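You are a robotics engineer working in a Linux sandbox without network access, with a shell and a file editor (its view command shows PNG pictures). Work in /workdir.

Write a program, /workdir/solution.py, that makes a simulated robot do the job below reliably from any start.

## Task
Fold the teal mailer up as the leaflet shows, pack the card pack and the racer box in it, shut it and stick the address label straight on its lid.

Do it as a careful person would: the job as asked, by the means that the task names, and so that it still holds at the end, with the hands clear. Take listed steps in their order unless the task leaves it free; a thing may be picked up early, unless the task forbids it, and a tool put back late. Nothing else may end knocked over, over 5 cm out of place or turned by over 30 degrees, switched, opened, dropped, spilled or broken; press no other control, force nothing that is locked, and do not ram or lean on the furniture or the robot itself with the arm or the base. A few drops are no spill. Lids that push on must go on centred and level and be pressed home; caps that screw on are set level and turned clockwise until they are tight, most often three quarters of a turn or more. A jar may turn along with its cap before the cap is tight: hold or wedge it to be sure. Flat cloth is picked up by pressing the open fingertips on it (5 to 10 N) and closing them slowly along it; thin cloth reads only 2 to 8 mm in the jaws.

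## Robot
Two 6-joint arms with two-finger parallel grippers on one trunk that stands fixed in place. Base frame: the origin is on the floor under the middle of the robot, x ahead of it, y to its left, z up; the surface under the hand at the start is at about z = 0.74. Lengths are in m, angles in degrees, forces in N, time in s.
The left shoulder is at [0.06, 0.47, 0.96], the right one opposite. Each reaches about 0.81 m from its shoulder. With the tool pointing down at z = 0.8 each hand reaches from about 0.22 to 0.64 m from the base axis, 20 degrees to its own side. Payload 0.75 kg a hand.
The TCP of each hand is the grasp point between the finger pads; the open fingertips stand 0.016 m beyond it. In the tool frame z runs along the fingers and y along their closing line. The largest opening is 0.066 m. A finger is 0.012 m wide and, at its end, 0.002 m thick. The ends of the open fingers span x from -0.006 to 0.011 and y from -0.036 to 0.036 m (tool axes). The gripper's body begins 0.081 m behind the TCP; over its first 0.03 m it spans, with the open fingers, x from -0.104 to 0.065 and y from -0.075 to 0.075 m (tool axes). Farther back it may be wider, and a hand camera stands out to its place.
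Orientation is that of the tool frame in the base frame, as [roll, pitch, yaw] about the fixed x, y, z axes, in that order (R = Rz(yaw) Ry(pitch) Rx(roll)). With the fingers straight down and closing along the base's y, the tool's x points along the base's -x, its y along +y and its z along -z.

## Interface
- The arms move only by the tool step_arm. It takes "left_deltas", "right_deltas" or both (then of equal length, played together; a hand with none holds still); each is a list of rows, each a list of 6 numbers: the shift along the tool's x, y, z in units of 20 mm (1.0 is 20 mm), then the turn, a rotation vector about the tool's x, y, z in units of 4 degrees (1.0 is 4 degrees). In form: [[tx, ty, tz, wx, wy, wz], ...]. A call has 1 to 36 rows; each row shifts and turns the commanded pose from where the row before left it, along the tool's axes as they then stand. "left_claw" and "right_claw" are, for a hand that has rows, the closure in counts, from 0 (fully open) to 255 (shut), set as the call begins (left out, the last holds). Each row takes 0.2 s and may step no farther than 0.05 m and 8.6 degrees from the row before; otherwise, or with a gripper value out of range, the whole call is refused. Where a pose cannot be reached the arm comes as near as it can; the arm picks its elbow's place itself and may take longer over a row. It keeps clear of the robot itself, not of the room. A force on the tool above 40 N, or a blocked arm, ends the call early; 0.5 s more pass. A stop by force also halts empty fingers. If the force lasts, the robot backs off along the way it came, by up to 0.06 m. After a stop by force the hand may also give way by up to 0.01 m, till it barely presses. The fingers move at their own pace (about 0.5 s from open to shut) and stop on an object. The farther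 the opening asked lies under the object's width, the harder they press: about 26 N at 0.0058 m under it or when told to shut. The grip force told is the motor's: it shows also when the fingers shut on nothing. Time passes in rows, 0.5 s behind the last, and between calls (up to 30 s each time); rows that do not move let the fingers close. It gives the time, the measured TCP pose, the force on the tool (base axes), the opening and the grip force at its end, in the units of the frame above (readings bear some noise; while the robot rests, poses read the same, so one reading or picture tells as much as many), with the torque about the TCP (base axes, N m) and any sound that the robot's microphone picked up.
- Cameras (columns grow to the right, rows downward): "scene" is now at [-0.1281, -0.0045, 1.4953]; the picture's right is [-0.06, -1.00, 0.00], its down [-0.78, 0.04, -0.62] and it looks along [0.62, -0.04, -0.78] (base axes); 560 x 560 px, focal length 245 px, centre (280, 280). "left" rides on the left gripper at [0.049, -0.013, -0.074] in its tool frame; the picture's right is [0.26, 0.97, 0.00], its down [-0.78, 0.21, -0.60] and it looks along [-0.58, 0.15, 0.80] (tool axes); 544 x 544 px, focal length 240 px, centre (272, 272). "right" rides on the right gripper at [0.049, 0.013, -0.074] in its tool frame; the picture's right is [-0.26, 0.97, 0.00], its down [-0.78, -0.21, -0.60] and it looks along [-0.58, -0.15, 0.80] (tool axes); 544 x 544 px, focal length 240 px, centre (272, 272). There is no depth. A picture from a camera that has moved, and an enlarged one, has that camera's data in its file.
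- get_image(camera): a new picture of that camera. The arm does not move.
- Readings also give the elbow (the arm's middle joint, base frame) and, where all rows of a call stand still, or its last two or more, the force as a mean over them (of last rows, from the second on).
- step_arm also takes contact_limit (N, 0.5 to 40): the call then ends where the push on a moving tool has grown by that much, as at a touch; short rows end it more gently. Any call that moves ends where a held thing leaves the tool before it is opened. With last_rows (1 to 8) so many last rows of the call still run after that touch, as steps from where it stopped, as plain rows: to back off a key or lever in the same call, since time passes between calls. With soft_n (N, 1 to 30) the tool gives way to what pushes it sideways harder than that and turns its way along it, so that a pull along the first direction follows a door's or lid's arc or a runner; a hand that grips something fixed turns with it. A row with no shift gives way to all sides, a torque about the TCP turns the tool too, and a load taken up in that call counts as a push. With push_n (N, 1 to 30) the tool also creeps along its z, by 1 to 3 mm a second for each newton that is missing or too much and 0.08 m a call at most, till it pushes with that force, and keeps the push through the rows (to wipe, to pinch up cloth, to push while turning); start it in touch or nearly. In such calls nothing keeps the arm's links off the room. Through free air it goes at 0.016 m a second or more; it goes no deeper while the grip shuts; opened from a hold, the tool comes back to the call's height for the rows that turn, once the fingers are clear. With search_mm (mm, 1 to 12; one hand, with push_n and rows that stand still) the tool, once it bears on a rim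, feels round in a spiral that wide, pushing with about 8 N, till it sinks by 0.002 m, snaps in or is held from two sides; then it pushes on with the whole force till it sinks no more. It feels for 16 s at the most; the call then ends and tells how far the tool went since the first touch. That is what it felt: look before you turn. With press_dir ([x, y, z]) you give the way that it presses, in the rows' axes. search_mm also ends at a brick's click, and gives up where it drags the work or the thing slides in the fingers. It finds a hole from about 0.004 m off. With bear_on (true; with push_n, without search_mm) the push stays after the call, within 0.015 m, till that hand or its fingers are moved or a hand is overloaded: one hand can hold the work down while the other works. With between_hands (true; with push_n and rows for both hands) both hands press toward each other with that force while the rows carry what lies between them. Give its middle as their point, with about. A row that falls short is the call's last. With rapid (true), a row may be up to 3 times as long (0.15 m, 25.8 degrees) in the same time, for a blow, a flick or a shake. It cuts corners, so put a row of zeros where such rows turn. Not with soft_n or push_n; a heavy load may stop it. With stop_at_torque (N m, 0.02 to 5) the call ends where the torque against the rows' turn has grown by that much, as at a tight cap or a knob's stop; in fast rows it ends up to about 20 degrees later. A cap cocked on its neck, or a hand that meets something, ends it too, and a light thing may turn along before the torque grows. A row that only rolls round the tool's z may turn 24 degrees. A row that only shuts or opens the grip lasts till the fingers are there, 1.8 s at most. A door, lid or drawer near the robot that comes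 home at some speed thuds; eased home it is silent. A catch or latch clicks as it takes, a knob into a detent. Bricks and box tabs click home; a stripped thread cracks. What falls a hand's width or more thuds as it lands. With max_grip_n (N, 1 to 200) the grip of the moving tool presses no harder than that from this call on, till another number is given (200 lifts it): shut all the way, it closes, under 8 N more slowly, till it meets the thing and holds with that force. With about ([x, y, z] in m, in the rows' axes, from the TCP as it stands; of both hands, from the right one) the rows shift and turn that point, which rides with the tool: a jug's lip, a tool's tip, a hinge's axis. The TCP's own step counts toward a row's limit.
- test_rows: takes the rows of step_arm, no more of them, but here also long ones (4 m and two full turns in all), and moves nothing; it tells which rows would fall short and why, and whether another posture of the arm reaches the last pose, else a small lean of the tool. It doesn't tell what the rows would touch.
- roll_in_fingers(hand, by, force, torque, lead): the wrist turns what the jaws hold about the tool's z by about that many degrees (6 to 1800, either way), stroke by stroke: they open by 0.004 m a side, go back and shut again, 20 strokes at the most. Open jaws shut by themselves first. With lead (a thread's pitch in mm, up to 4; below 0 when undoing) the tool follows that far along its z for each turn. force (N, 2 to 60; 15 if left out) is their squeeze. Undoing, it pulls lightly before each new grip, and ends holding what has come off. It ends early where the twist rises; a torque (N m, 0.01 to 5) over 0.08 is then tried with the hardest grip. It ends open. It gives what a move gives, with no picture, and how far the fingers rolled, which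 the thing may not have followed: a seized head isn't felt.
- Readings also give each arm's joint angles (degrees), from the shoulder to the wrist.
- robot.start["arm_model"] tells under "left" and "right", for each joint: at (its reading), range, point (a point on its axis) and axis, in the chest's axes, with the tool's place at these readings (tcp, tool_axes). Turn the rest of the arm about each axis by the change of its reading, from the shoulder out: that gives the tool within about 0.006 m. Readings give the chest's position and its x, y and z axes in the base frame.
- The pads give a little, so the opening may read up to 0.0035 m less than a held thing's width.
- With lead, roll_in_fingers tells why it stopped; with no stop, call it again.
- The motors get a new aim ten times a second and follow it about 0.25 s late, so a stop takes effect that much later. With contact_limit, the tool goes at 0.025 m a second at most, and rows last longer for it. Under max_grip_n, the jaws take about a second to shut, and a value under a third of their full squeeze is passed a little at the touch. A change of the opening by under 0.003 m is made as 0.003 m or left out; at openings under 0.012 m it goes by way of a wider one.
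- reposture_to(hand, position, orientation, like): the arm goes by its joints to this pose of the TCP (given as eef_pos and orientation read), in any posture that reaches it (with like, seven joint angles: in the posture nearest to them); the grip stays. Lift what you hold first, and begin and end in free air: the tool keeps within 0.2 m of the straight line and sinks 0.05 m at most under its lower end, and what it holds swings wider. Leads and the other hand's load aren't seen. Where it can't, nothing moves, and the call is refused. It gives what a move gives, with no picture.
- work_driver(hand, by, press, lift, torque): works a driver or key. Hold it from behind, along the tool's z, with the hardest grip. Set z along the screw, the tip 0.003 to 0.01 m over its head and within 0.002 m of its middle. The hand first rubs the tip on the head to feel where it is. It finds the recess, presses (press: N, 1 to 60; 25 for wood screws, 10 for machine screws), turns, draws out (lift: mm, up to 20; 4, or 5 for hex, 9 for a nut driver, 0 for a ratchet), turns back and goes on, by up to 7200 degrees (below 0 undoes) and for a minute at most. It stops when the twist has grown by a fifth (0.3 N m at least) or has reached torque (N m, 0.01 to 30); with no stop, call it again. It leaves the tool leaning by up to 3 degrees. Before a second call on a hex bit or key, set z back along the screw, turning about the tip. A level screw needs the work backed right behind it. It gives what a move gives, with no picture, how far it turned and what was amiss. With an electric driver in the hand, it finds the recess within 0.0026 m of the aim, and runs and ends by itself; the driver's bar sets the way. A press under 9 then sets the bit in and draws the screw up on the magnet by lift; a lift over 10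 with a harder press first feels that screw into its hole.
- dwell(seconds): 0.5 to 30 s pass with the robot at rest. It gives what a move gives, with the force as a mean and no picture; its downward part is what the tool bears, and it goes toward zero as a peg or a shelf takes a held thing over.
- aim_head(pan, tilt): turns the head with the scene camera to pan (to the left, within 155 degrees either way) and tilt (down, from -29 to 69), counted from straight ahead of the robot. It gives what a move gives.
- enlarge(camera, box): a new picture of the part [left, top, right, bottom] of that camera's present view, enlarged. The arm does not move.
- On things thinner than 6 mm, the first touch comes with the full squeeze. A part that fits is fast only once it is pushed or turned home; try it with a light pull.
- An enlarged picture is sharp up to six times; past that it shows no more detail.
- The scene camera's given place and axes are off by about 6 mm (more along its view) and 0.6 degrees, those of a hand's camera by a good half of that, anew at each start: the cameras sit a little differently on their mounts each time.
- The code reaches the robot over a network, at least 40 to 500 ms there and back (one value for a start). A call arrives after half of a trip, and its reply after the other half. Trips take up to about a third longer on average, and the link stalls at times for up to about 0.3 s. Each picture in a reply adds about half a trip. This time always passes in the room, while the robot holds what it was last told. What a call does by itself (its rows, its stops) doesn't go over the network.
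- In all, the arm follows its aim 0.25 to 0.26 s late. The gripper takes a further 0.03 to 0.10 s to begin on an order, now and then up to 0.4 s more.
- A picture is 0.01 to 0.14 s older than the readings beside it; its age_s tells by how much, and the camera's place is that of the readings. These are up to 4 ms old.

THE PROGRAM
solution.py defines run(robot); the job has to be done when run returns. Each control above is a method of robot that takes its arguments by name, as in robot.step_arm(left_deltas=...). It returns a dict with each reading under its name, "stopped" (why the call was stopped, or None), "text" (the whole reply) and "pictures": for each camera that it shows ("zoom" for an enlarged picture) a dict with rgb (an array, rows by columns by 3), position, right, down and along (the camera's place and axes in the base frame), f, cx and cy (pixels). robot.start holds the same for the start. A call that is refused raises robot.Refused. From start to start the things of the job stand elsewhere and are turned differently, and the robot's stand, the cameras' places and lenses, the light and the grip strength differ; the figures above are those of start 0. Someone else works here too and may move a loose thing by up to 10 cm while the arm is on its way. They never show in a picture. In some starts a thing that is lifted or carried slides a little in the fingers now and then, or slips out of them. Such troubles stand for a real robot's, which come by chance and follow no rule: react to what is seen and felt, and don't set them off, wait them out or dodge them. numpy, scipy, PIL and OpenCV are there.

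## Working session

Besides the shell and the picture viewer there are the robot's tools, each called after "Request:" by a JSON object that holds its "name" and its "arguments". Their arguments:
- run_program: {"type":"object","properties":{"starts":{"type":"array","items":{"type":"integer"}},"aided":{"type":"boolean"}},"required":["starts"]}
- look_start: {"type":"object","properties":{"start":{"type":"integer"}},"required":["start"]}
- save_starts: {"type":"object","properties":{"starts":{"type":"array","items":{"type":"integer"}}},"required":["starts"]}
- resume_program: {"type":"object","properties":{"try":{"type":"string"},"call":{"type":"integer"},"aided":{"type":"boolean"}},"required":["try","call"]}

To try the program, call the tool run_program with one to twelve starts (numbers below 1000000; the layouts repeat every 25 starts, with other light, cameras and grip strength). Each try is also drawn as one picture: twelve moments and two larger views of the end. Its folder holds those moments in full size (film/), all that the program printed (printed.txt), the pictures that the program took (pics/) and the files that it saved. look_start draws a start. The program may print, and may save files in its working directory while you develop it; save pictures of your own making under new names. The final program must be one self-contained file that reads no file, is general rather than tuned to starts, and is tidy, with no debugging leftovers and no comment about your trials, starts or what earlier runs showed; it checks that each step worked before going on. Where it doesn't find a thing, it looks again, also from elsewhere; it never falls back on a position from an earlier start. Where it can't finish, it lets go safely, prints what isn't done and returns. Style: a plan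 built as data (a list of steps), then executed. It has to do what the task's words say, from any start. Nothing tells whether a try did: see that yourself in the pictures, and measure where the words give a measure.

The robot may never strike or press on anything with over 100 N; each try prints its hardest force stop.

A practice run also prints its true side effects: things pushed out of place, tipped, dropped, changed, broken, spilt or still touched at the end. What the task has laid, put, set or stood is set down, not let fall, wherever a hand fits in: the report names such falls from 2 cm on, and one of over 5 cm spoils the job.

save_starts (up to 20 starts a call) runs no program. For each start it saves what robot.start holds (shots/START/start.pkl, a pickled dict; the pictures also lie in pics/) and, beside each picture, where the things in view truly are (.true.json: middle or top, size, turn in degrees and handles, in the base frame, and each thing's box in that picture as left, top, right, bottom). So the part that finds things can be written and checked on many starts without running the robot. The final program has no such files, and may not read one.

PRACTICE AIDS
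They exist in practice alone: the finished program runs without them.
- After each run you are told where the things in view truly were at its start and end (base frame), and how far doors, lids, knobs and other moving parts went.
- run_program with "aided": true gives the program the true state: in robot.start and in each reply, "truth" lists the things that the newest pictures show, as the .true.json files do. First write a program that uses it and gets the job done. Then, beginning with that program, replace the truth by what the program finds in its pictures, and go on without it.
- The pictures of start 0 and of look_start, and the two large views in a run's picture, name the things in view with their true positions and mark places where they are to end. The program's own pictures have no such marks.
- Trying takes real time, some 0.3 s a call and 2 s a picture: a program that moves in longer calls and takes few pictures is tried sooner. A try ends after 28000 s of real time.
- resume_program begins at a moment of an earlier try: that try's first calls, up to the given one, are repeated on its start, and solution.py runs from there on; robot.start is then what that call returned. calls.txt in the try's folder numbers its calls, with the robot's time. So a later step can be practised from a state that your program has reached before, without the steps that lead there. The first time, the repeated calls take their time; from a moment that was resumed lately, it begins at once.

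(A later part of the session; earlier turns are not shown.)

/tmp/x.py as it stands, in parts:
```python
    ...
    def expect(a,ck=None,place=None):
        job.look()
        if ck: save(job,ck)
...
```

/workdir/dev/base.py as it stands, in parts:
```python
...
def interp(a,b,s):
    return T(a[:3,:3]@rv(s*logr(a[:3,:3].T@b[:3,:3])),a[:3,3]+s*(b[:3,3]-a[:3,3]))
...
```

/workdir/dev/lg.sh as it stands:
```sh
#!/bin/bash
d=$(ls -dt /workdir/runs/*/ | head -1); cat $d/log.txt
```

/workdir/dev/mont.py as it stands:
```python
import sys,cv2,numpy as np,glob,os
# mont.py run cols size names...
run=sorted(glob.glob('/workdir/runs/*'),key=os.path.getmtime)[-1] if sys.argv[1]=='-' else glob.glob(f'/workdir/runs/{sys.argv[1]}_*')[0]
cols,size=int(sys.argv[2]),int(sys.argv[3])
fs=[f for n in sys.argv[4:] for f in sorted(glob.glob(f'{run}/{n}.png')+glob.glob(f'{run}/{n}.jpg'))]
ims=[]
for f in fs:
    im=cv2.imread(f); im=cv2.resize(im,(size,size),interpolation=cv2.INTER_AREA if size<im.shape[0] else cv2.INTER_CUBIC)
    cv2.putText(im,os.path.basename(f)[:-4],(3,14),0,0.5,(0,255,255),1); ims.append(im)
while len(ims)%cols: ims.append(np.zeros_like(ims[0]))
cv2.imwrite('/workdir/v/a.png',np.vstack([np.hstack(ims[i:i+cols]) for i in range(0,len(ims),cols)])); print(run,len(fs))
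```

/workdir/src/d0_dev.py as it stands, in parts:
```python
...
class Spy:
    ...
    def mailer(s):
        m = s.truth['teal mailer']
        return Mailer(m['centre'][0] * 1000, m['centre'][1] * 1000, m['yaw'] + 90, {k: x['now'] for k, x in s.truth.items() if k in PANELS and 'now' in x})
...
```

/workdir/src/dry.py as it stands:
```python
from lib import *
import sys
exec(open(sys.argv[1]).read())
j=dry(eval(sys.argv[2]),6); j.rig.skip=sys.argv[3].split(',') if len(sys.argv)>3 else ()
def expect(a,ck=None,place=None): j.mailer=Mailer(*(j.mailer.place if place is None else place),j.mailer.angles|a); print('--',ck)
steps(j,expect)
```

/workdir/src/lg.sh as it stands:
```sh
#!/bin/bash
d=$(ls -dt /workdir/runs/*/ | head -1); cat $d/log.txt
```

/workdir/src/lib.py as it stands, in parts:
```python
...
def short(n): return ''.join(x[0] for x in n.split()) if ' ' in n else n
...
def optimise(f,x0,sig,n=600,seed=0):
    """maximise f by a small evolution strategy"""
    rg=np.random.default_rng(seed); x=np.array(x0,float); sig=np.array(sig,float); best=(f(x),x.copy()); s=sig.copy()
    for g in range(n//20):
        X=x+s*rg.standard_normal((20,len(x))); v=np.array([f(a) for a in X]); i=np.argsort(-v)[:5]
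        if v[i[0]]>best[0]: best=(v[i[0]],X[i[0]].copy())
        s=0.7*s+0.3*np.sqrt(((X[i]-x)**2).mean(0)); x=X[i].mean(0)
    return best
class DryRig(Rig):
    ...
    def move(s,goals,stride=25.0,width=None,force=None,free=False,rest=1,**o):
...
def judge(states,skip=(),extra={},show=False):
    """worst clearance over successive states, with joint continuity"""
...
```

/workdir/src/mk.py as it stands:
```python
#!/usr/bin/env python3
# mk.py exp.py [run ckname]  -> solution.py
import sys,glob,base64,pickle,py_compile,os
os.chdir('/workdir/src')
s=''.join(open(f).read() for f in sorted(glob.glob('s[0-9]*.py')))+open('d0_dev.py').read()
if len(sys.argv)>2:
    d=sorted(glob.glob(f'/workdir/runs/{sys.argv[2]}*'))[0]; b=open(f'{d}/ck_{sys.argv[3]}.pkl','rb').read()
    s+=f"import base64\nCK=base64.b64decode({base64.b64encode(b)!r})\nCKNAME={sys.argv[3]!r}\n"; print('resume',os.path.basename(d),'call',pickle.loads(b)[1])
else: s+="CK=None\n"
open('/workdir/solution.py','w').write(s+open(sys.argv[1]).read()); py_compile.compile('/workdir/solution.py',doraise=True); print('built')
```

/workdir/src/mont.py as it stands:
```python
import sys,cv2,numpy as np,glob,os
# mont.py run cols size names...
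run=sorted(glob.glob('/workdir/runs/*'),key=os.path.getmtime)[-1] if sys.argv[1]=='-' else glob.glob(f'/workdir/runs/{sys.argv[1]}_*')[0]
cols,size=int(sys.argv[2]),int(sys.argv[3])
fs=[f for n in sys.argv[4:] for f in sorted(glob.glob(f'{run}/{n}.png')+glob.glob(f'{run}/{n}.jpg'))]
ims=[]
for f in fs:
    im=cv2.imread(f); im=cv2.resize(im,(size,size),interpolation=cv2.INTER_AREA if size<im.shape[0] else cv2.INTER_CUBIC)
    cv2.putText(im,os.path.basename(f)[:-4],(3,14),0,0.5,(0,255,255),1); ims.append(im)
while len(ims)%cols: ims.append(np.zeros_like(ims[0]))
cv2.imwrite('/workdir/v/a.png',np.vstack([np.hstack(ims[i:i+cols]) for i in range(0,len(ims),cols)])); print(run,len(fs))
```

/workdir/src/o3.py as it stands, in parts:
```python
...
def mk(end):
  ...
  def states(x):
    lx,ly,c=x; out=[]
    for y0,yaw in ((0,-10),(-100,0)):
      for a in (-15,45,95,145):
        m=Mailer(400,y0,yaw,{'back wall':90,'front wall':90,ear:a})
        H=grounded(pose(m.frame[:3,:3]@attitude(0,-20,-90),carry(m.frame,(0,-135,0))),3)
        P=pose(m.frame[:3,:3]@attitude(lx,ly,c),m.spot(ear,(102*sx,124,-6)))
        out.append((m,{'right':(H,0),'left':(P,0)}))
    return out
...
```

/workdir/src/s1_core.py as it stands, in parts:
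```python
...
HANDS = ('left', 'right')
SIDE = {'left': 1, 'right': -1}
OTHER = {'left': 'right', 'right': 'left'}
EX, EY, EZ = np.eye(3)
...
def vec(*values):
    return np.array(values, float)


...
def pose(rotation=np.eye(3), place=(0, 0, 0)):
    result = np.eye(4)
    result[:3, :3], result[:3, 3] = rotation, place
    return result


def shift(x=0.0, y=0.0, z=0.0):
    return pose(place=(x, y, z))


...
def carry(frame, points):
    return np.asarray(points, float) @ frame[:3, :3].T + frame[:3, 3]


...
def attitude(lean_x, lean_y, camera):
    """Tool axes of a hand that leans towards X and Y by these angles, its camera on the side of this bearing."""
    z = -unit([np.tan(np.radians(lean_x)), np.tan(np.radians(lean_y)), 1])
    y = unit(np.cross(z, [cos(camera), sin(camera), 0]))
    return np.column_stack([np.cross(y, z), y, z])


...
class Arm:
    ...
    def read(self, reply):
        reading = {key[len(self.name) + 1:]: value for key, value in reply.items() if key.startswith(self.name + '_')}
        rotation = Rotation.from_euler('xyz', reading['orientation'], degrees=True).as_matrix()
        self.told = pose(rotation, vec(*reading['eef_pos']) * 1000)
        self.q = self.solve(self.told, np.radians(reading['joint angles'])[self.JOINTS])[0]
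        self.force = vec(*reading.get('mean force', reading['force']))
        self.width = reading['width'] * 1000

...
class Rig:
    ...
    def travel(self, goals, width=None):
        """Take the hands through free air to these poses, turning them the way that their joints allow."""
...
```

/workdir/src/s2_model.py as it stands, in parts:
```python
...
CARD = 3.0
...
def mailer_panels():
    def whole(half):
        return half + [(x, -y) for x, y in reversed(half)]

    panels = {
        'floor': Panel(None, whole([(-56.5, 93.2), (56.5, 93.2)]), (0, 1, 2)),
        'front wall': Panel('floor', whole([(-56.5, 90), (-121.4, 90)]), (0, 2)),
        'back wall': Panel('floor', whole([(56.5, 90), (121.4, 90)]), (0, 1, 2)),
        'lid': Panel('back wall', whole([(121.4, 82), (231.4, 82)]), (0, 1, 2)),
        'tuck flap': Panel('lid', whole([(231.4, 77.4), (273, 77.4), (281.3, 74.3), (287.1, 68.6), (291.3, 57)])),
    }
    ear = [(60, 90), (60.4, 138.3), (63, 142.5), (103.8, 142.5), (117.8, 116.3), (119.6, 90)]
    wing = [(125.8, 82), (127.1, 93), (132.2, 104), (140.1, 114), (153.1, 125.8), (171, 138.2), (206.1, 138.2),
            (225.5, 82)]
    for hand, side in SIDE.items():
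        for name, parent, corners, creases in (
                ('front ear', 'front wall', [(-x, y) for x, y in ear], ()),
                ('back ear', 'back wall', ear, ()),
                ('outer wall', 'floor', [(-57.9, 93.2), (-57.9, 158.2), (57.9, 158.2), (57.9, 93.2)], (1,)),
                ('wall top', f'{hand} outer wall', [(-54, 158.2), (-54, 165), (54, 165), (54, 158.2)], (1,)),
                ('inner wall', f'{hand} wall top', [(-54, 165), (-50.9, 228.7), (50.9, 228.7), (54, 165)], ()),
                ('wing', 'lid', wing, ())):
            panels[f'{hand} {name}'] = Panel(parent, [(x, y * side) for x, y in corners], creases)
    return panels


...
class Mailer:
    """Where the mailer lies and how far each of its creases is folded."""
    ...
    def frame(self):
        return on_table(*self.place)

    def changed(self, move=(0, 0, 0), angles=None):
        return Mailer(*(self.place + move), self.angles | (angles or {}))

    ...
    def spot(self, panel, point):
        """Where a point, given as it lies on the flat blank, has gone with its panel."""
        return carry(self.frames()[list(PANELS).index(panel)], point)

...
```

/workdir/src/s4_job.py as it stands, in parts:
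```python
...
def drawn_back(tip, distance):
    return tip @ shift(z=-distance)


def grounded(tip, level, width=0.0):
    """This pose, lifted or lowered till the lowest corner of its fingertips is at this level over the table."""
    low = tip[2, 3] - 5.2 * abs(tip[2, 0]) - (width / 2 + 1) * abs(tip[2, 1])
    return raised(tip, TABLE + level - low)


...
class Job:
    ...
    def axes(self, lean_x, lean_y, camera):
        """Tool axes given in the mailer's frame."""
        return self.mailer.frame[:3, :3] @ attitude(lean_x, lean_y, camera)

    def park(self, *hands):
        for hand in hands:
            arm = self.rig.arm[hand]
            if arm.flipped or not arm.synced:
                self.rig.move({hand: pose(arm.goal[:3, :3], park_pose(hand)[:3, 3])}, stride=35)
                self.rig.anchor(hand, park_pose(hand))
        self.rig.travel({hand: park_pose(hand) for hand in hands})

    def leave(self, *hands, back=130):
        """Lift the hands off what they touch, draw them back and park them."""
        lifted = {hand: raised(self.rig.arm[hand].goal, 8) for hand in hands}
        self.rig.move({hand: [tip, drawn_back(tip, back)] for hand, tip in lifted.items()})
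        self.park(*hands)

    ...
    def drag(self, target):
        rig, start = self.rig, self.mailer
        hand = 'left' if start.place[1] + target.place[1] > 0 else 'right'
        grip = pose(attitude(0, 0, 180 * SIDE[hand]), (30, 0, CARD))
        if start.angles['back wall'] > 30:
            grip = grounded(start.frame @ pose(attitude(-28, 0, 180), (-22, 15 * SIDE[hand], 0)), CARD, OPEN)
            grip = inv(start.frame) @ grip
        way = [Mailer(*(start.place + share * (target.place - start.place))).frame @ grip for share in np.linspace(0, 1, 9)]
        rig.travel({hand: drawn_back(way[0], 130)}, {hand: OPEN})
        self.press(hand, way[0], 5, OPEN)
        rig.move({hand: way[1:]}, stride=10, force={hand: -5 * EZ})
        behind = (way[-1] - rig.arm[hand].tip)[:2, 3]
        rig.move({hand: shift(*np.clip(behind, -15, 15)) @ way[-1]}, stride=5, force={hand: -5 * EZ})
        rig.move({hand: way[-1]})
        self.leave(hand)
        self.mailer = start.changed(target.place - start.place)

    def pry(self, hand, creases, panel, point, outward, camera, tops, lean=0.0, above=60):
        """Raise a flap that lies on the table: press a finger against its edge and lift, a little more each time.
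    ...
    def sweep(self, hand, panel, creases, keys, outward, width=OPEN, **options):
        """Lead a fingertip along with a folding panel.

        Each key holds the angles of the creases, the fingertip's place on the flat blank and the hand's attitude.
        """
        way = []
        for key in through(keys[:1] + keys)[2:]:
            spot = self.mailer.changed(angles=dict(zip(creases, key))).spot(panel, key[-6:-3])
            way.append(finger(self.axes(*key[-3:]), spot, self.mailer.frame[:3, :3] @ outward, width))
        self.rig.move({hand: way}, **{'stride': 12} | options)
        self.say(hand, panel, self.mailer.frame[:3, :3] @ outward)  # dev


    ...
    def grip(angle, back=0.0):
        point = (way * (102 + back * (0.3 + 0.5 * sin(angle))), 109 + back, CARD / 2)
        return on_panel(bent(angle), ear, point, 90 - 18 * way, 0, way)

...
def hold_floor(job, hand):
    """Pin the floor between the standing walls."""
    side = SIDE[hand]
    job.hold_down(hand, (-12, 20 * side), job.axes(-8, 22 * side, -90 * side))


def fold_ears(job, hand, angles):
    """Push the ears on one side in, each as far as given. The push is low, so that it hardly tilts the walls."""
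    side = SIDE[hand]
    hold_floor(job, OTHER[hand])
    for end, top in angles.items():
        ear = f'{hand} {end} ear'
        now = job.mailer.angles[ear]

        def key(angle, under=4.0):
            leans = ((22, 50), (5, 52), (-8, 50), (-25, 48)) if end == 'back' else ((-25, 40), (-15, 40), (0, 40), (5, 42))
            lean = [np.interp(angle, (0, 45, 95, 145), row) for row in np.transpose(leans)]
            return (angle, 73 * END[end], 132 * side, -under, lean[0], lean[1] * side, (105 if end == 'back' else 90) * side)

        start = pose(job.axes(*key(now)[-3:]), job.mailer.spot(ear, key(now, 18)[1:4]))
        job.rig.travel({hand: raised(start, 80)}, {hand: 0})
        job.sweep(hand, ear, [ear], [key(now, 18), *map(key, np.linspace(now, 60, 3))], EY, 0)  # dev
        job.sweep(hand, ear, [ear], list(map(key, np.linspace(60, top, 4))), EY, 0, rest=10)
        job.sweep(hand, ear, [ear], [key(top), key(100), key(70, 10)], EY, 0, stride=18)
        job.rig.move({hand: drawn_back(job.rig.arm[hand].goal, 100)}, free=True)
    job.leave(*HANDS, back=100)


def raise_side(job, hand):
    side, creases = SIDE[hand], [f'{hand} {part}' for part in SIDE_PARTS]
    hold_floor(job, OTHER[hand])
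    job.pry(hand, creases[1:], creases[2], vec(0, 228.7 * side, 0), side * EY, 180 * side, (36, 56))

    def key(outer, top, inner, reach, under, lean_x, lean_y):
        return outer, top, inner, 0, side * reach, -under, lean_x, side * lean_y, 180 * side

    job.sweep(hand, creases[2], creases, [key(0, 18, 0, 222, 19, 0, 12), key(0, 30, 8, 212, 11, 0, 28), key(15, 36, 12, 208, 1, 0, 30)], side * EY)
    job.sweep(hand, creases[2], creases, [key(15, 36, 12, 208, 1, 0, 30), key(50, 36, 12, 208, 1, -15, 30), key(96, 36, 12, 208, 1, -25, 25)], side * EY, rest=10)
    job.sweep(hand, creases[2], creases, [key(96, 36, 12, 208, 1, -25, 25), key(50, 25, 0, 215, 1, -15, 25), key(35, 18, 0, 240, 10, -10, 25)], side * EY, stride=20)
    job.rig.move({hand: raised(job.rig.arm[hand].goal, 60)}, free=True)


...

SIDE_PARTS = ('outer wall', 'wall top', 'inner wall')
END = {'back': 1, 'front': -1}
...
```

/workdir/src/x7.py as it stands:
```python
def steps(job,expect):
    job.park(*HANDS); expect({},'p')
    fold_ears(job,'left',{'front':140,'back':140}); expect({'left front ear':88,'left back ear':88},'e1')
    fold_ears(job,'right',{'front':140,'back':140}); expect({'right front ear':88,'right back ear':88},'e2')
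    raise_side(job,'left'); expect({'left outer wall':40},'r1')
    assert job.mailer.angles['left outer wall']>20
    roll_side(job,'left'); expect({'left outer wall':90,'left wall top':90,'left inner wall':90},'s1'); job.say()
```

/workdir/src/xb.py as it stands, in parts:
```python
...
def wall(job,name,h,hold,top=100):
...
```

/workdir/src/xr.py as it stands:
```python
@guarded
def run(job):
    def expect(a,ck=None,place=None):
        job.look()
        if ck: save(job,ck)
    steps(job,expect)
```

```bash
cd /workdir/src; cat ../runs/049*/log.txt; python3 mont.py 049 7 215 's*'
```

```text
look [427.   0.  -7.] fw=87? bw=83? lfe=4 lbe=4? rfe=-10 rbe=-16 
== checkpoint p call 194 t 407.1
s00 row=2 lfe=34 rfe=-10 rbe=-16 low=-9 fw=106 lwt=4 lbe=4 liw=3 at [449.  -9. -14.] tip [-96.7  91.8  -5.6] F [-9. 21.  7.] w 0.0
s01 lfe=6 rfe=-10 rbe=-16 fw=87 at [449.  -9. -14.] tip [-98.4 109.4  -9. ] F [ 10. -10.  -6.] w 0.0
s02 rfe=-10 lfe=6 lbe=4 rbe=-16 fw=87 at [449.  -9. -14.] tip [92.2 78.3 60.4] F [-7.  6.  4.] w 0.0
s03 lfe=6 rfe=-10 lbe=4 rbe=-16 at [449.  -9. -14.] tip [ 91.2 123.8  66.1] F [-10.   4.   4.] w 0.0
look [448.  -9. -14.] fw=87? bw=82? lfe=6 lbe=4? rfe=-10 rbe=-16 
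== checkpoint e1 call 218 t 458.4
s04 lfe=6 lbe=4 fw=104 rbe=-16 at [458. -11. -11.] tip [-100.6  -64.8   -0.1] F [ -8. -10.   2.] w 0.0
s05 rfe=2 lfe=6 lbe=4 fw=102 rbe=-16 at [459. -12. -11.] tip [-100.4 -106.3   -0.1] F [ 9. 10. -4.] w 0.0
s06 lfe=6 lbe=4 rbe=-16 rfe=2 bw=72 at [459. -12. -11.] tip [ 87.6 -55.2  42.2] F [-5. -6.  4.] w 0.0
s07 lfe=6 rbe=-16 lbe=4 rfe=2 at [459. -12. -11.] tip [ 85.  -97.6  58.5] F [-6. -3.  3.] w 0.0
look [459. -12. -11.] fw=87? bw=72? lfe=6 lbe=4? rfe=2 rbe=-16 
== checkpoint e2 call 245 t 513.1
s08 liw=14 fw=85 lwt=17 low=3 bw=72 rfe=2 lbe=4 lfe=6 rbe=-16 at [459. -11. -11.] tip [  0.5 226.5  -1.7] F [ 0.  4. -6.] w 66.1
s09 lwt=2 fw=83 bw=72 rfe=2 lbe=4 lfe=6 rbe=-16 at [459. -11. -11.] tip [  0.1 233.7  -1.3] F [ 0. -1.  7.] w 65.7
s10 liw=15 fw=83 lwt=43 low=3 lfe=6 lbe=4 bw=72 rfe=2 rbe=-16 at [460. -11. -11.] tip [ -0.9 222.1  -2.7] F [ 1.  2. -6.] w 66.1
s11 lwt=18 fw=83 bw=72 rfe=2 lbe=4 lfe=6 rbe=-16 at [460. -11. -11.] tip [ -1.1 228.6 -22.1] F [ 3. -2.  3.] w 65.7
s12 fw=83 bw=72 rfe=2 rbe=-16 lfe=6 lbe=4 at [460. -11. -11.] tip [ -0.5 123.3 138.3] F [-8.  8.  1.] w 65.7
s13 fw=83 bw=72 rfe=2 lwt=18 rbe=-16 lfe=6 lbe=4 at [460. -11. -11.] tip [ -0.4 244.5  60.1] F [ 0. -2.  3.] w 65.7
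look [460. -11. -11.] fw=83 bw=72 lfe=6 lbe=4? lwt=18? rfe=2 rbe=-16 
== checkpoint r1 call 274 t 560.6
Traceback (most recent call last):
  File "solution.py", line 964, in run
    try: f(restore(CK, robot) if CK else Job(Spy(robot)))
  File "solution.py", line 1010, in run
    steps(job,expect)
  File "solution.py", line 1003, in steps
    assert job.mailer.angles['left outer wall']>20
AssertionError
/workdir/runs/049_start13 14
```

View /workdir/v/a.png

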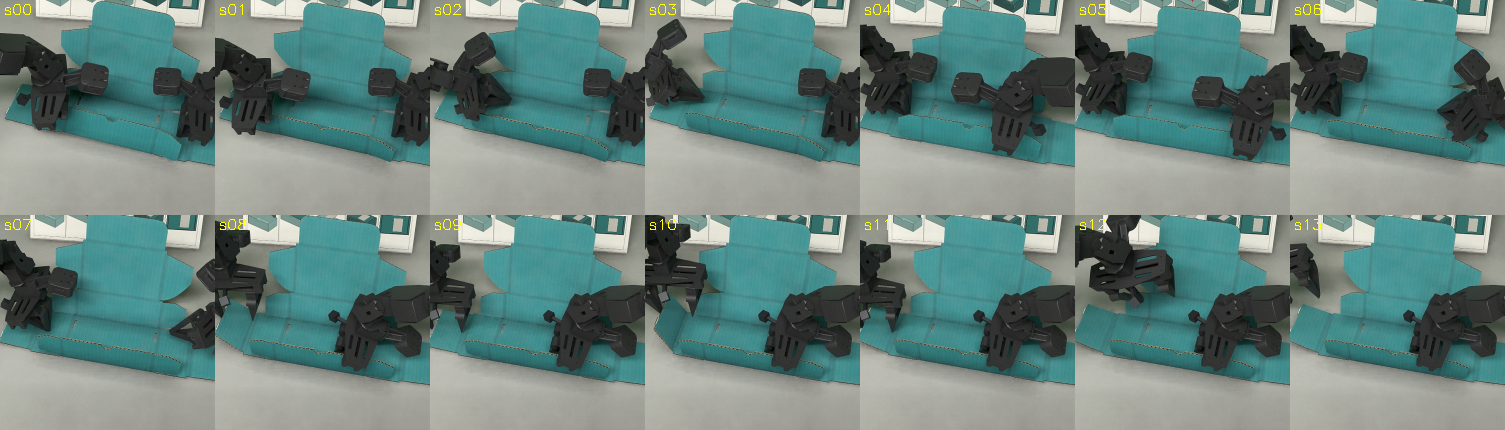

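```bash
cd /workdir/src; cat > o7.py <<'E'
from lib import *
import sys
base={'back wall':88,'front wall':88}
def states(hand,end,x,places):
    side=SIDE[hand]; out=[]
    for pl in places:
        m0=Mailer(*pl,base|({f'{hand} front ear':88} if end=='back' else {})); ear=f'{hand} {end} ear'
        R=m0.frame[:3,:3]
        hold=grounded(pose(R@attitude(-8,-22*side,90*side),carry(m0.frame,(-12,-20*side,0))),CARD)
        S=[]
        for ang,under in ((-10,18),(0,4),(45,4),(95,4),(145,4)):
            m=m0.changed(angles={ear:ang}); lx=np.interp(ang,(0,145),x[0:2]); ly=np.interp(ang,(0,145),x[2:4]); cam=np.interp(ang,(0,145),x[4:6])
            G=pose(R@attitude(lx,ly*side,cam*side),m.spot(ear,(73*END[end],132*side,-under)))
            S.append((m,{hand:(G,0),OTHER[hand]:(hold,0)}))
        out.append(S)
    return out
hand,end=sys.argv[1:3]
places=[(425,0,-7),(415,-90,-12)] if hand=='left' else [(425,0,-7),(415,60,-12)]
skip=[short(f'{hand} {end} ear'),'floor',short(f'{hand} outer wall')]
def f(x): return min(judge(S,skip) for S in states(hand,end,x,places))
for cam in (180,130,90,0,-90):
    x0=[-20,0,35,35,cam,cam] if end=='front' else [20,-25,50,48,cam,cam]
    b=optimise(f,x0,[8,8,6,6,15,15],100); print(hand,end,np.round(b[1]),round(b[0]),end=' ')
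    for S in states(hand,end,b[1],places): judge(S,skip,show=True)
E
(timeout 550 python3 o7.py left front > /tmp/o1.txt 2>&1 &  timeout 550 python3 o7.py right front > /tmp/o2.txt 2>&1; wait); cat /tmp/o1.txt /tmp/o2.txt
```

```text
left front [-30.   5.  38.  43. 169. 205.] 8 [(7, 'r.rail-lid'), (7, 'r.rail-lid'), (7, 'r.rail-lid'), (7, 'r.rail-lid'), (7, 'r.rail-lid')]
[(7, 'r.rail-lid'), (7, 'r.rail-lid'), (7, 'r.rail-lid'), (7, 'r.rail-lid'), (7, 'r.rail-lid')]
left front [-17.   5.  35.  51. 105.  88.] 7 [(7, 'r.rail-lid'), (7, 'r.rail-lid'), (7, 'r.rail-lid'), (7, 'r.rail-lid'), (6, 'l.rail-lw')]
[(7, 'r.rail-lid'), (7, 'r.rail-lid'), (7, 'r.rail-lid'), (7, 'r.rail-lid'), (6, 'l.rail-lw')]
left front [ -9.   7.  38.  39.  84. 108.] 7 [(7, 'r.rail-lid'), (7, 'r.rail-lid'), (7, 'r.rail-lid'), (7, 'r.rail-lid'), (6, 'l.d405-tf')]
[(7, 'r.rail-lid'), (7, 'r.rail-lid'), (7, 'r.rail-lid'), (7, 'r.rail-lid'), (6, 'l.d405-tf')]
left front [-29.   1.  36.  47. -36.   7.] 8 [(7, 'r.rail-lid'), (7, 'r.rail-lid'), (7, 'r.rail-lid'), (7, 'r.rail-lid'), (7, 'l.f+-fw')]
[(7, 'r.rail-lid'), (7, 'r.rail-lid'), (7, 'r.rail-lid'), (7, 'r.rail-lid'), (7, 'l.f+-fw')]
left front [-17.  12.  36.  42. -74. -61.] 8 [(7, 'r.rail-lid'), (7, 'r.rail-lid'), (7, 'r.rail-lid'), (7, 'r.rail-lid'), (7, 'r.rail-lid')]
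[(7, 'r.rail-lid'), (7, 'r.rail-lid'), (7, 'r.rail-lid'), (7, 'r.rail-lid'), (7, 'r.rail-lid')]
right front [ -5.   3.  36.  41. 200. 205.] 8 [(7, 'l.rail-lid'), (7, 'l.rail-lid'), (7, 'l.rail-lid'), (7, 'l.rail-lid'), (7, 'r.f--fw')]
[(7, 'l.rail-lid'), (7, 'l.rail-lid'), (7, 'l.rail-lid'), (7, 'l.rail-lid'), (7, 'r.f--fw')]
right front [-17.  -4.  31.  50. 130. 110.] 4 [(7, 'l.rail-lid'), (7, 'l.rail-lid'), (7, 'l.rail-lid'), (7, 'l.rail-lid'), (3, 'r.f+-fw')]
[(6, 'r.sing'), (4, 'r.sing'), (7, 'l.rail-lid'), (7, 'l.rail-lid'), (3, 'r.f+-fw')]
right front [-12.  -0.  22.  41.  86.  89.] 5 [(7, 'l.rail-lid'), (7, 'l.rail-lid'), (7, 'l.rail-lid'), (6, 'r.rail-rw'), (4, 'r.f+-fw')]
[(7, 'l.rail-lid'), (7, 'l.rail-lid'), (7, 'l.rail-lid'), (6, 'r.rail-rw'), (4, 'r.f+-fw')]
right front [-9. 11. 20. 27.  0.  8.] 5 [(7, 'l.rail-lid'), (7, 'l.rail-lid'), (7, 'l.rail-lid'), (6, 'r.cube-rw'), (7, 'l.rail-lid')]
[(4, 'r.d405-platform'), (7, 'l.rail-lid'), (7, 'l.rail-lid'), (6, 'r.cube-rw'), (7, 'l.rail-lid')]
right front [ -8.   4.  36.  40. -70. -73.] 8 [(7, 'l.rail-lid'), (7, 'l.rail-lid'), (7, 'l.rail-lid'), (7, 'l.rail-lid'), (7, 'r.f--fw')]
[(7, 'l.rail-lid'), (7, 'l.rail-lid'), (7, 'l.rail-lid'), (7, 'l.rail-lid'), (7, 'r.f--fw')]
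```

```bash
cd /workdir/src; python3 - <<'E'
s=open('s4_job.py').read()
s=s.replace("(105 if end == 'back' else 90) * side)","(105 if end == 'back' else 180) * side)")
s=s.replace("job.sweep(hand, ear, [ear], [key(now, 18), *map(key, np.linspace(now, 60, 3))], EY, 0)  # dev","job.sweep(hand, ear, [ear], [key(now, 18), *map(key, np.linspace(now, 60, 3))], EY, 0)")
open('s4_job.py','w').write(s)
E
python3 dry.py x7.py "Mailer(425,0,-7,{'back wall':88,'front wall':88})" lfe,rfe,lbe,rbe,floor,row,low,liw,lwt 2>&1 | tail -50
```

```text
-- p
8 l.d405-lw=0
9 l.d405-lw=0
11 l.f--lw=4
12 l.IK1=4
13 l.d405-lw=3 l.rail-lfe=1 l.rail-lw=1
14 l.rail-lfe=1 l.rail-lw=1
-- e1
23 r.IK3=1
24 r.d405-rw=0
25 r.d405-rw=0
27 r.f+-rw=5
29 r.d405-rw=3 r.rail-rfe=1 r.rail-rw=1
30 r.rail-rfe=1 r.rail-rw=1
-- e2
48 l.f--r.cube=0
49 l.f--r.cube=0
-- r1
56 l.f--fw=5 l.rail-r.cube=19
57 l.f+-fw=5 l.f--fw=3 l.rail-r.cube=14
58 l.rail-r.cube=14
-- s1
```

```bash
cd /workdir/src; cat > o7.py <<'E'
from lib import *
import sys
base={'back wall':88,'front wall':88}
def states(hand,end,x,places):
    side=SIDE[hand]; out=[]
    for pl in places:
        m0=Mailer(*pl,base|({f'{hand} front ear':88} if end=='back' else {})); ear=f'{hand} {end} ear'
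        R=m0.frame[:3,:3]
        S=[]
        for ang,under,back in ((-10,18,50),(-10,18,0),(0,4,0),(45,4,0),(95,4,0),(145,4,0),(95,4,30),(95,4,70)):
            m=m0.changed(angles={ear:ang}); lx=np.interp(ang,(0,145),x[0:2]); ly=np.interp(ang,(0,145),x[2:4]); cam=x[4]
            G=drawn_back(pose(R@attitude(lx,ly*side,cam*side),m.spot(ear,(73*END[end],132*side,-under))),back)
            S.append((m,{hand:(G,0)}))
        out.append(S)
    return out
hand,end=sys.argv[1:3]
places=[(425,0,-7),(415,-90,-12)] if hand=='left' else [(425,0,-7),(415,60,-12)]
skip=[short(f'{hand} {end} ear'),'floor',short(f'{hand} outer wall'),short(end+' wall')]
def f(x): return min(judge(S,skip) for S in states(hand,end,x,places))
for cam in (180,150,110,80,30):
    x0=[10,-20,55,55,cam]
    b=optimise(f,x0,[8,8,6,6,12],120); print(hand,end,np.round(b[1]),round(b[0]),end=' ')
    for S in states(hand,end,b[1],places): judge(S,skip,show=True)
E
(timeout 550 python3 o7.py left back > /tmp/o1.txt 2>&1 &  timeout 550 python3 o7.py right back > /tmp/o2.txt 2>&1; wait); cat /tmp/o1.txt /tmp/o2.txt | sed "s/[',]//g"
```

```text
left back [-26. -19.  47.  52. 182.] 4 [(31 l.IK1) (7 l.rail-lw) (17 l.rail-lw) (20 l.rail-liw) (6 l.f--lfe) (2 l.f--lfe) (20 l.f--lfe) (38 l.IK1)]
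[(23 l.IK1) (7 l.rail-lw) (17 l.rail-lw) (20 l.rail-liw) (6 l.f--lfe) (2 l.f--lfe) (20 l.f--lfe) (30 l.IK1)]
left back [-31. -34.  46.  60. 139.] 3 [(32 l.IK1) (23 l.f+-lwt) (16 l.f+-lwt) (17 l.f+-lwt) (6 l.f--lfe) (0 l.f--lfe) (21 l.f--lfe) (37 l.IK1)]
[(25 l.IK1) (16 l.IK1) (16 l.f+-lwt) (17 l.f+-lwt) (6 l.f--lfe) (0 l.f--lfe) (21 l.f--lfe) (31 l.IK1)]
left back [-19. -23.  51.  59. 103.] 3 [(27 l.IK1) (18 l.cube-liw) (18 l.f--lwt) (15 l.cube-liw) (9 l.f--lfe) (1 l.f--lfe) (23 l.f--lfe) (32 l.IK5)]
[(19 l.IK1) (11 l.IK1) (15 l.IK1) (15 l.cube-liw) (9 l.f--lfe) (1 l.f--lfe) (22 l.IK1) (28 l.IK1)]
left back [-28. -23.  48.  61. 106.] 6 [(31 l.IK1) (14 l.d405-lw) (18 l.f--lwt) (14 l.cube-liw) (9 l.f--lfe) (3 l.f--lfe) (22 l.f--lfe) (30 l.IK5)]
[(23 l.IK1) (14 l.d405-lw) (18 l.f--lwt) (14 l.cube-liw) (9 l.f--lfe) (3 l.f--lfe) (22 l.f--lfe) (28 l.IK1)]
left back [-14. -22.  55.  53.  11.] 3 [(23 l.IK1) (10 l.rail-table) (11 l.rail-table) (13 l.rail-table) (8 l.f+-lfe) (1 l.f+-lfe) (21 l.f+-lfe) (35 l.IK1)]
[(15 l.IK1) (8 l.IK1) (11 l.rail-table) (13 l.rail-table) (8 l.f+-lfe) (1 l.f+-lfe) (21 l.f+-lfe) (29 l.IK1)]
right back [ 11. -11.  48.  53. 192.] 10 [(27 r.IK1) (21 r.IK1) (14 r.rail-rw) (11 r.rail-rw) (11 r.f+-rfe) (7 r.f+-rfe) (21 r.rail-rw) (40 r.IK1)]
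[(30 r.IK1) (23 r.IK1) (14 r.rail-rw) (11 r.rail-rw) (11 r.f+-rfe) (7 r.f+-rfe) (21 r.rail-rw) (31 r.sing)]
right back [ 12. -15.  53.  56. 168.] 7 [(26 r.IK1) (15 r.rail-table) (15 r.rail-table) (14 r.rail-table) (9 r.rail-riw) (4 r.f+-rfe) (25 r.f+-rfe) (38 r.IK1)]
[(28 r.IK1) (15 r.rail-table) (15 r.rail-table) (14 r.rail-table) (9 r.rail-riw) (4 r.f+-rfe) (25 r.f+-rfe) (35 r.sing)]
right back [ 16. -15.  51.  53. 102.] 7 [(25 r.IK1) (19 r.IK1) (20 r.f--rwt) (17 r.d405-rw) (4 r.d405-rw) (4 r.f+-rfe) (26 r.f+-rfe) (40 r.IK1)]
[(27 r.IK1) (21 r.IK1) (20 r.f--rwt) (17 r.d405-rw) (4 r.d405-rw) (4 r.f+-rfe) (26 r.f+-rfe) (31 r.sing)]
right back [11. -7. 50. 56. 96.] 9 [(28 r.IK1) (22 r.IK1) (20 r.f+-rwt) (18 r.d405-rw) (10 r.d405-rw) (6 r.f--rw) (27 r.f+-rfe) (38 r.IK1)]
[(30 r.IK1) (23 r.IK1) (20 r.f+-rwt) (18 r.d405-rw) (10 r.d405-rw) (6 r.f--rw) (27 r.f+-rfe) (35 r.sing)]
right back [ 10. -10.  56.  50.  -0.] 9 [(26 r.IK1) (7 r.rail-table) (8 r.rail-table) (14 r.rail-table) (10 r.f--rfe) (7 r.f--rfe) (25 r.f--rfe) (40 r.IK1)]
[(29 r.IK1) (7 r.rail-table) (8 r.rail-table) (14 r.rail-table) (10 r.f--rfe) (7 r.f--rfe) (25 r.f--rfe) (32 r.sing)]
```

```bash
cd /workdir/src; python3 - <<'E'
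s=open('s4_job.py').read()
a=s.index("        def key(angle, under=4.0):"); b=s.index("    job.leave(*HANDS, back=100)\n\n\ndef raise_side")
s=s[:a]+'''        def key(angle, under=4.0):
            leans = ((8, 49), (-12, 53)) if end == 'back' else ((-25, 38), (5, 42))
            lean = [np.interp(angle, (0, 145), row) for row in np.transpose(leans)]
            return angle, 73 * END[end], 132 * side, -under, lean[0], lean[1] * side, 185 * side

        start = pose(job.axes(*key(now)[-3:]), job.mailer.spot(ear, key(now, 18)[1:4]))
        job.rig.travel({hand: drawn_back(start, 70)}, {hand: 0})
        job.sweep(hand, ear, [ear], [key(now, 18), *map(key, np.linspace(now, 60, 3))], EY, 0)
        job.sweep(hand, ear, [ear], list(map(key, np.linspace(60, top, 4))), EY, 0, rest=10)
        job.sweep(hand, ear, [ear], [key(top), key(100), key(85, 10)], EY, 0, stride=18)
        job.rig.move({hand: drawn_back(job.rig.arm[hand].goal, 80)}, free=True)
        job.mailer = job.mailer.changed(angles={ear: 90})
'''+s[b:]
open('s4_job.py','w').write(s)
E
python3 dry.py x7.py "Mailer(425,0,-7,{'back wall':88,'front wall':88})" lfe,rfe,lbe,rbe,floor,row,low,liw,lwt 2>&1 | tail -50
cat > x7.py <<'E'
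def steps(job,expect):
    job.park(*HANDS); expect({},'p')
    fold_ears(job,'left',{'front':140,'back':140}); expect({'left front ear':88,'left back ear':88},'e1')
    fold_ears(job,'right',{'front':140,'back':140}); expect({'right front ear':88,'right back ear':88},'e2')
E
cat x7.py xr.py > /tmp/x.py; python3 mk.py /tmp/x.py 048 f2
```

```text
-- p
8 l.d405-lw=0
9 l.d405-lw=0
-- e1
Traceback (most recent call last):
  File "/workdir/src/dry.py", line 6, in <module>
    steps(j,expect)
    ~~~~~^^^^^^^^^^
  File "<string>", line 4, in steps
  File "/workdir/src/s4_job.py", line 203, in fold_ears
    job.rig.travel({hand: drawn_back(start, 70)}, {hand: 0})
    ~~~~~~~~~~~~~~^^^^^^^^^^^^^^^^^^^^^^^^^^^^^^^^^^^^^^^^^^
  File "/workdir/src/s1_core.py", line 323, in travel
    ends = {hand: (self.arm[hand].q, self.arm[hand].joints_for(goal, flipped=self.arm[hand].flipped))
                                     ~~~~~~~~~~~~~~~~~~~~~~~~~^^^^^^^^^^^^^^^^^^^^^^^^^^^^^^^^^^^^^^
  File "/workdir/src/s1_core.py", line 190, in joints_for
    raise Setback(f'the {self.name} hand cannot reach {tip[:3, 3].round()}')
lib.Setback: the right hand cannot reach [ 304. -159.  809.]
resume 048_start13 call 186
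built
```

```bash
cd /workdir/src; python3 - <<'E'
s=open('s4_job.py').read()
s=s.replace("else ((-25, 38), (5, 42))","else ((-6, 38), (5, 46))").replace("lean[1] * side, 185 * side","lean[1] * side, (190 if end == 'back' else 205) * side")
open('s4_job.py','w').write(s)
E
python3 dry.py x7.py "Mailer(425,0,-7,{'back wall':88,'front wall':88})" lfe,rfe,lbe,rbe,floor,row,low,liw,lwt 2>&1 | tail -50
cat x7.py xr.py > /tmp/x.py; python3 mk.py /tmp/x.py 048 f2
```

```text
-- p
-- e1
-- e2
resume 048_start13 call 186
built
```

Request:
{"name": "resume_program", "arguments": {"try": "048_start13", "call": 186, "aided": true}}

```text
start 13: the program ran to its end; ended at 514 s after 67 calls; force stops 0; side effects: none; picture: runs/050_start13/film.png
truly, at the start (base frame, m): teal mailer middle [0.348, 0.0, 0.741], turned -90.0 degrees; card pack middle [0.345, 0.323, 0.758], turned -6.0 degrees; teal mailer inside top [0.352, 0.0, 0.743], turned -90.0 degrees; racer box middle [0.365, 0.452, 0.76], turned -13.0 degrees; address label middle [0.278, -0.348, 0.815], turned -99.0 degrees; teal mailer right outer wall middle [0.347, -0.126, 0.741], turned to -0.0 degrees (shut 90.0, open 0.0); teal mailer left inner wall middle [0.348, 0.197, 0.741], turned to 0.0 degrees (shut 90.0, open 0.0); teal mailer right wall top middle [0.347, -0.162, 0.741], turned to 0.0 degrees (shut 90.0, open 0.0); teal mailer right front ear middle [0.26, -0.115, 0.741], turned to -0.0 degrees (shut 90.0, open 0.0); teal mailer left wall top middle [0.348, 0.162, 0.741], turned to 0.0 degrees (shut 90.0, open 0.0); teal mailer right back ear middle [0.435, -0.115, 0.741], turned to 0.0 degrees (shut 90.0, open 0.0); teal mailer right inner wall middle [0.347, -0.197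, 0.741], turned to 0.0 degrees (shut 90.0, open 0.0); teal mailer left outer wall middle [0.348, 0.126, 0.741], turned to -0.0 degrees (shut 90.0, open 0.0); teal mailer front wall middle [0.259, 0.0, 0.741], turned to 0.0 degrees (shut 90.0, open 0.0); teal mailer back wall middle [0.437, 0.0, 0.741], turned to -0.0 degrees (shut 90.0, open 0.0); teal mailer left back ear middle [0.436, 0.115, 0.741], turned to 0.0 degrees (shut 90.0, open 0.0)
truly, at the end (base frame, m): teal mailer middle [0.429, -0.001, 0.741], turned -96.0 degrees; card pack middle [0.345, 0.323, 0.758], turned -6.0 degrees; teal mailer inside top [0.433, -0.002, 0.743], turned -96.0 degrees; racer box middle [0.365, 0.452, 0.76], turned -13.0 degrees; address label middle [0.278, -0.348, 0.815], turned -99.0 degrees; label feeder middle [0.319, -0.355, 0.777], turned -99.0 degrees; teal mailer right lid wing middle [0.496, -0.116, 0.86], turned to 0.0 degrees (shut 90.0, open 0.0); order board middle [0.355, 0.392, 0.744], turned -9.0 degrees; teal mailer right inner wall middle [0.407, -0.197, 0.742], turned to 0.0 degrees (shut 90.0, open 0.0); teal mailer left inner wall middle [0.451, 0.194, 0.743], turned to 1.0 degrees (shut 90.0, open 0.0); teal mailer right wall top middle [0.411, -0.162, 0.742], turned to 0.0 degrees (shut 90.0, open 0.0); teal mailer left lid wing middle [0.519, 0.095, 0.86], turned to 0.0 degrees (shut 90.0, open 0.0); teal mailer left wall top middle [0.447, 0.159, 0.742], turned to 0.8 degrees (shut 90.0, open 0.0); teal mailer left front ear middle [0.402, 0.099, 0.777], turned to 75.1 degrees (shut 90.0, open 0.0); teal mailer right front ear middle [0.381, -0.092, 0.777], turned to 78.2 degrees (shut 90.0, open 0.0); teal mailer right back ear middle [0.457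, -0.101, 0.777], turned to 76.5 degrees (shut 90.0, open 0.0)
truly, parts that move: teal mailer right outer wall turns from 90 (shut) to 0 (open) degrees: -0 at the start, -0 to -0 on the way, -0 at the end; teal mailer left inner wall turns from 90 (shut) to 0 (open) degrees: 0 at the start, 0 to 1 on the way, 1 at the end; teal mailer right wall top turns from 90 (shut) to 0 (open) degrees: 0 at the start, 0 to 0 on the way, 0 at the end; teal mailer right front ear turns from 90 (shut) to 0 (open) degrees: -0 at the start, -9.5 to 140.2 on the way, 78.2 at the end; teal mailer left wall top turns from 90 (shut) to 0 (open) degrees: 0 at the start, 0 to 0.8 on the way, 0.8 at the end; teal mailer right back ear turns from 90 (shut) to 0 (open) degrees: 0 at the start, -15.6 to 137.2 on the way, 76.5 at the end; teal mailer right inner wall turns from 90 (shut) to 0 (open) degrees: 0 at the start, 0 to 0 on the way, 0 at the end; teal mailer left outer wall turns from 90 (shut) to 0 (open) degrees: -0 at the start, -0 to 0.4 on the way, 0.2 at the end
```

```bash
cd /workdir/src; ./lg.sh; python3 mont.py - 6 250 's*'
```

```text
look [427.   0.  -7.] fw=87? bw=83? lfe=4 lbe=4? rfe=-10 rbe=-16 
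== checkpoint p call 194 t 407.1
s00 lfe=56 fw=87 lbe=4 bw=83 rfe=-10 rbe=-16 at [427.   0.  -7.] tip [-71.2 130.6  -2.9] F [-10.   4.   3.] w 0.0
s01 lfe=135 fw=81 bw=83 lbe=4 rfe=-10 rbe=-16 at [427.   0.  -7.] tip [-68.2 132.9  -4.5] F [-3.  3.  4.] w 0.0
s02 lfe=75 fw=81 lbe=4 bw=83 rfe=-10 rbe=-16 at [427.   0.  -7.] tip [-67.4 134.5  -1.9] F [10. -6. -7.] w 0.0
s03 lbe=56 fw=81 lfe=75 bw=83 rfe=-10 rbe=-16 at [427.   0.  -7.] tip [ 72.9 132.3  -4.2] F [12. -5. -8.] w 0.0
s04 lbe=139 fw=81 lfe=75 bw=79 rfe=-10 rbe=-16 at [428.   0.  -7.] tip [ 70.8 133.1  -4.8] F [-8.  6.  5.] w 0.0
s05 lbe=77 fw=81 lfe=75 bw=79 rfe=-10 rbe=-16 at [428.   0.  -7.] tip [ 69.  136.2  -3.2] F [-9.  3.  2.] w 0.0
look [427.   0.  -7.] fw=81? bw=79? lfe=75 lbe=77? rfe=-10 rbe=-16 
== checkpoint e1 call 222 t 458.2
s06 rfe=54 fw=86 lfe=75 bw=79 lbe=77 rbe=-16 at [429.  -1.  -6.] tip [ -75.3 -125.3   -2.7] F [-8. -5.  4.] w 0.0
s07 rfe=140 fw=80 lfe=75 bw=79 lbe=77 rbe=-16 at [429.  -1.  -6.] tip [ -71.8 -132.4   -5. ] F [-5. -6.  5.] w 0.0
s08 rfe=78 fw=80 lfe=75 bw=79 lbe=77 rbe=-16 at [429.  -1.  -6.] tip [ -71.2 -130.2   -3.1] F [ 8.  6. -8.] w 0.0
s09 rbe=57 fw=80 lfe=75 rfe=78 bw=85 lbe=77 at [429.  -1.  -6.] tip [  75.5 -131.6   -4.3] F [10.  3. -9.] w 0.0
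s10 rbe=137 fw=80 rfe=78 lfe=75 bw=79 lbe=77 at [429.  -1.  -6.] tip [  72.8 -135.9   -4.1] F [-7. -6.  6.] w 0.0
s11 rbe=78 fw=80 rfe=78 lfe=75 bw=79 lbe=77 at [429.  -1.  -6.] tip [  72.  -136.6   -2.8] F [ 6.  4. -9.] w 0.0
look [429.  -1.  -6.] fw=80? bw=79? lfe=75 lbe=77? rfe=78 rbe=76 
== checkpoint e2 call 253 t 511.7
/workdir/runs/050_start13 12
```

View /workdir/v/a.png

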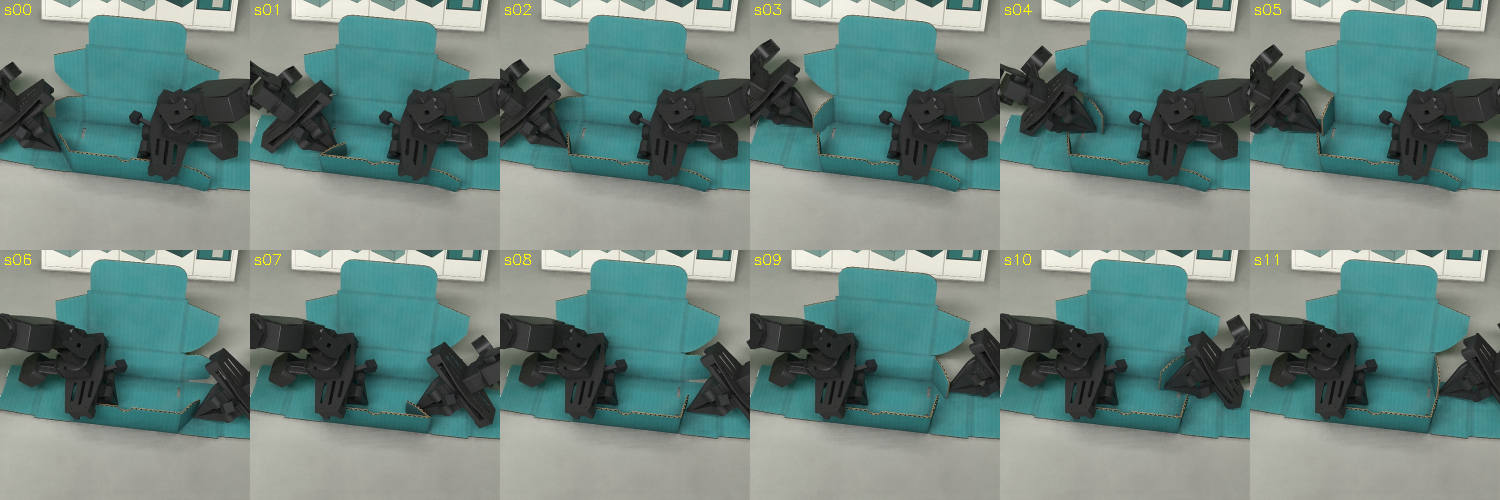

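```bash
cd /workdir/src; python3 - <<'E'
s=open('s4_job.py').read()
a=s.index("def raise_side(job, hand):"); b=s.index("SIDE_PARTS = (")
s=s[:a]+'''def fold_side(job, hand):
    """Get under the side flap, push it up and over with the inner finger, and close the fingers on the doubled wall."""
    rig, side, creases = job.rig, SIDE[hand], [f'{hand} {part}' for part in SIDE_PARTS]
    inward = -side * job.mailer.frame[:3, 1]

    def push(width, *keys, **options):
        keys = [(*angles, -3, side * (165 + reach), -under, lean_x, side * lean_y, 180 * side)
                for *angles, reach, under, lean_x, lean_y in keys]
        job.sweep(hand, creases[2], creases, keys, -side * EY, width, **options)

    hold_floor(job, OTHER[hand])
    job.pry(hand, creases[1:], creases[2], vec(0, 228.7 * side, 0), side * EY, 180 * side, (36, 56))
    rig.move({hand: shift(*(-45 * inward + 12 * EZ)) @ rig.arm[hand].goal})
    push(0, (0, 0, 0, 90, -14, 0, 30), (0, 0, 0, 80, -7, 0, 47), (0, 0, 0, 55, -6, 0, 47))
    push(0, (0, 18, 0, 54, 12, 0, 47), (4, 26, 8, 47, 3, 0, 50), (25, 26, 8, 45, 3, -10, 52), (60, 26, 8, 45, 3, -28, 50))
    push(46, (60, 26, 8, 45, 3, -28, 50), (91, 26, 8, 45, 3, -28, 42), stride=10)
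    push(46, (91, 26, 8, 45, 3, -28, 42), (91, 58, 32, 36, 1, -28, 32), stride=8)
    push(46, (91, 58, 32, 36, 1, -28, 32), (91, 72, 48, 36, 0, -28, 25), (91, 78, 57, 44, 0, -28, 18), stride=6)
    for width, lean, level in ((30, 10, 30), (18, 4, 27), (0, 0, 25)):
        place = carry(job.mailer.frame, (-3, side * (94.7 - max(width, 10) / 2), level))
        rig.move({hand: pose(job.axes(-28, side * lean, 180 * side), place)}, stride=4, width={hand: width},
                 force={hand: 2 * inward}, rest=3)
        job.say(hand, 'floor', side * EY)  # dev
    rig.grip(hand, 25)
    job.say(hand, 'floor', side * EY)  # dev
    job.leave(*HANDS)


'''+s[b:]
s=s.replace("self.rig.move({hand: way}, **{'stride': 12} | options)","self.rig.move({hand: way}, width={hand: width}, **{'stride': 12} | options)")
open('s4_job.py','w').write(s)
E
cat > x7.py <<'E'
def steps(job,expect):
    fold_ears(job,'left',{'front':153,'back':153}); expect({'left front ear':88,'left back ear':88},'e3')
    fold_side(job,'left'); expect({'left outer wall':90,'left wall top':90,'left inner wall':90},'s1'); job.say()
E
python3 dry.py x7.py "Mailer(425,0,-7,{'back wall':83,'front wall':83,'left front ear':77,'left back ear':77,'right front ear':77,'right back ear':77})" lfe,rfe,lbe,rbe,floor,row,low,liw,lwt 2>&1 | tail -50
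cat x7.py xr.py > /tmp/x.py; python3 mk.py /tmp/x.py 050 e2
```

```text
7 l.f+-fw=5
8 l.f+-fw=5
-- e3
37 l.rail-r.cube=19
38 l.rail-r.cube=14
39 l.rail-r.cube=14
-- s1
resume 050_start13 call 253
built
```

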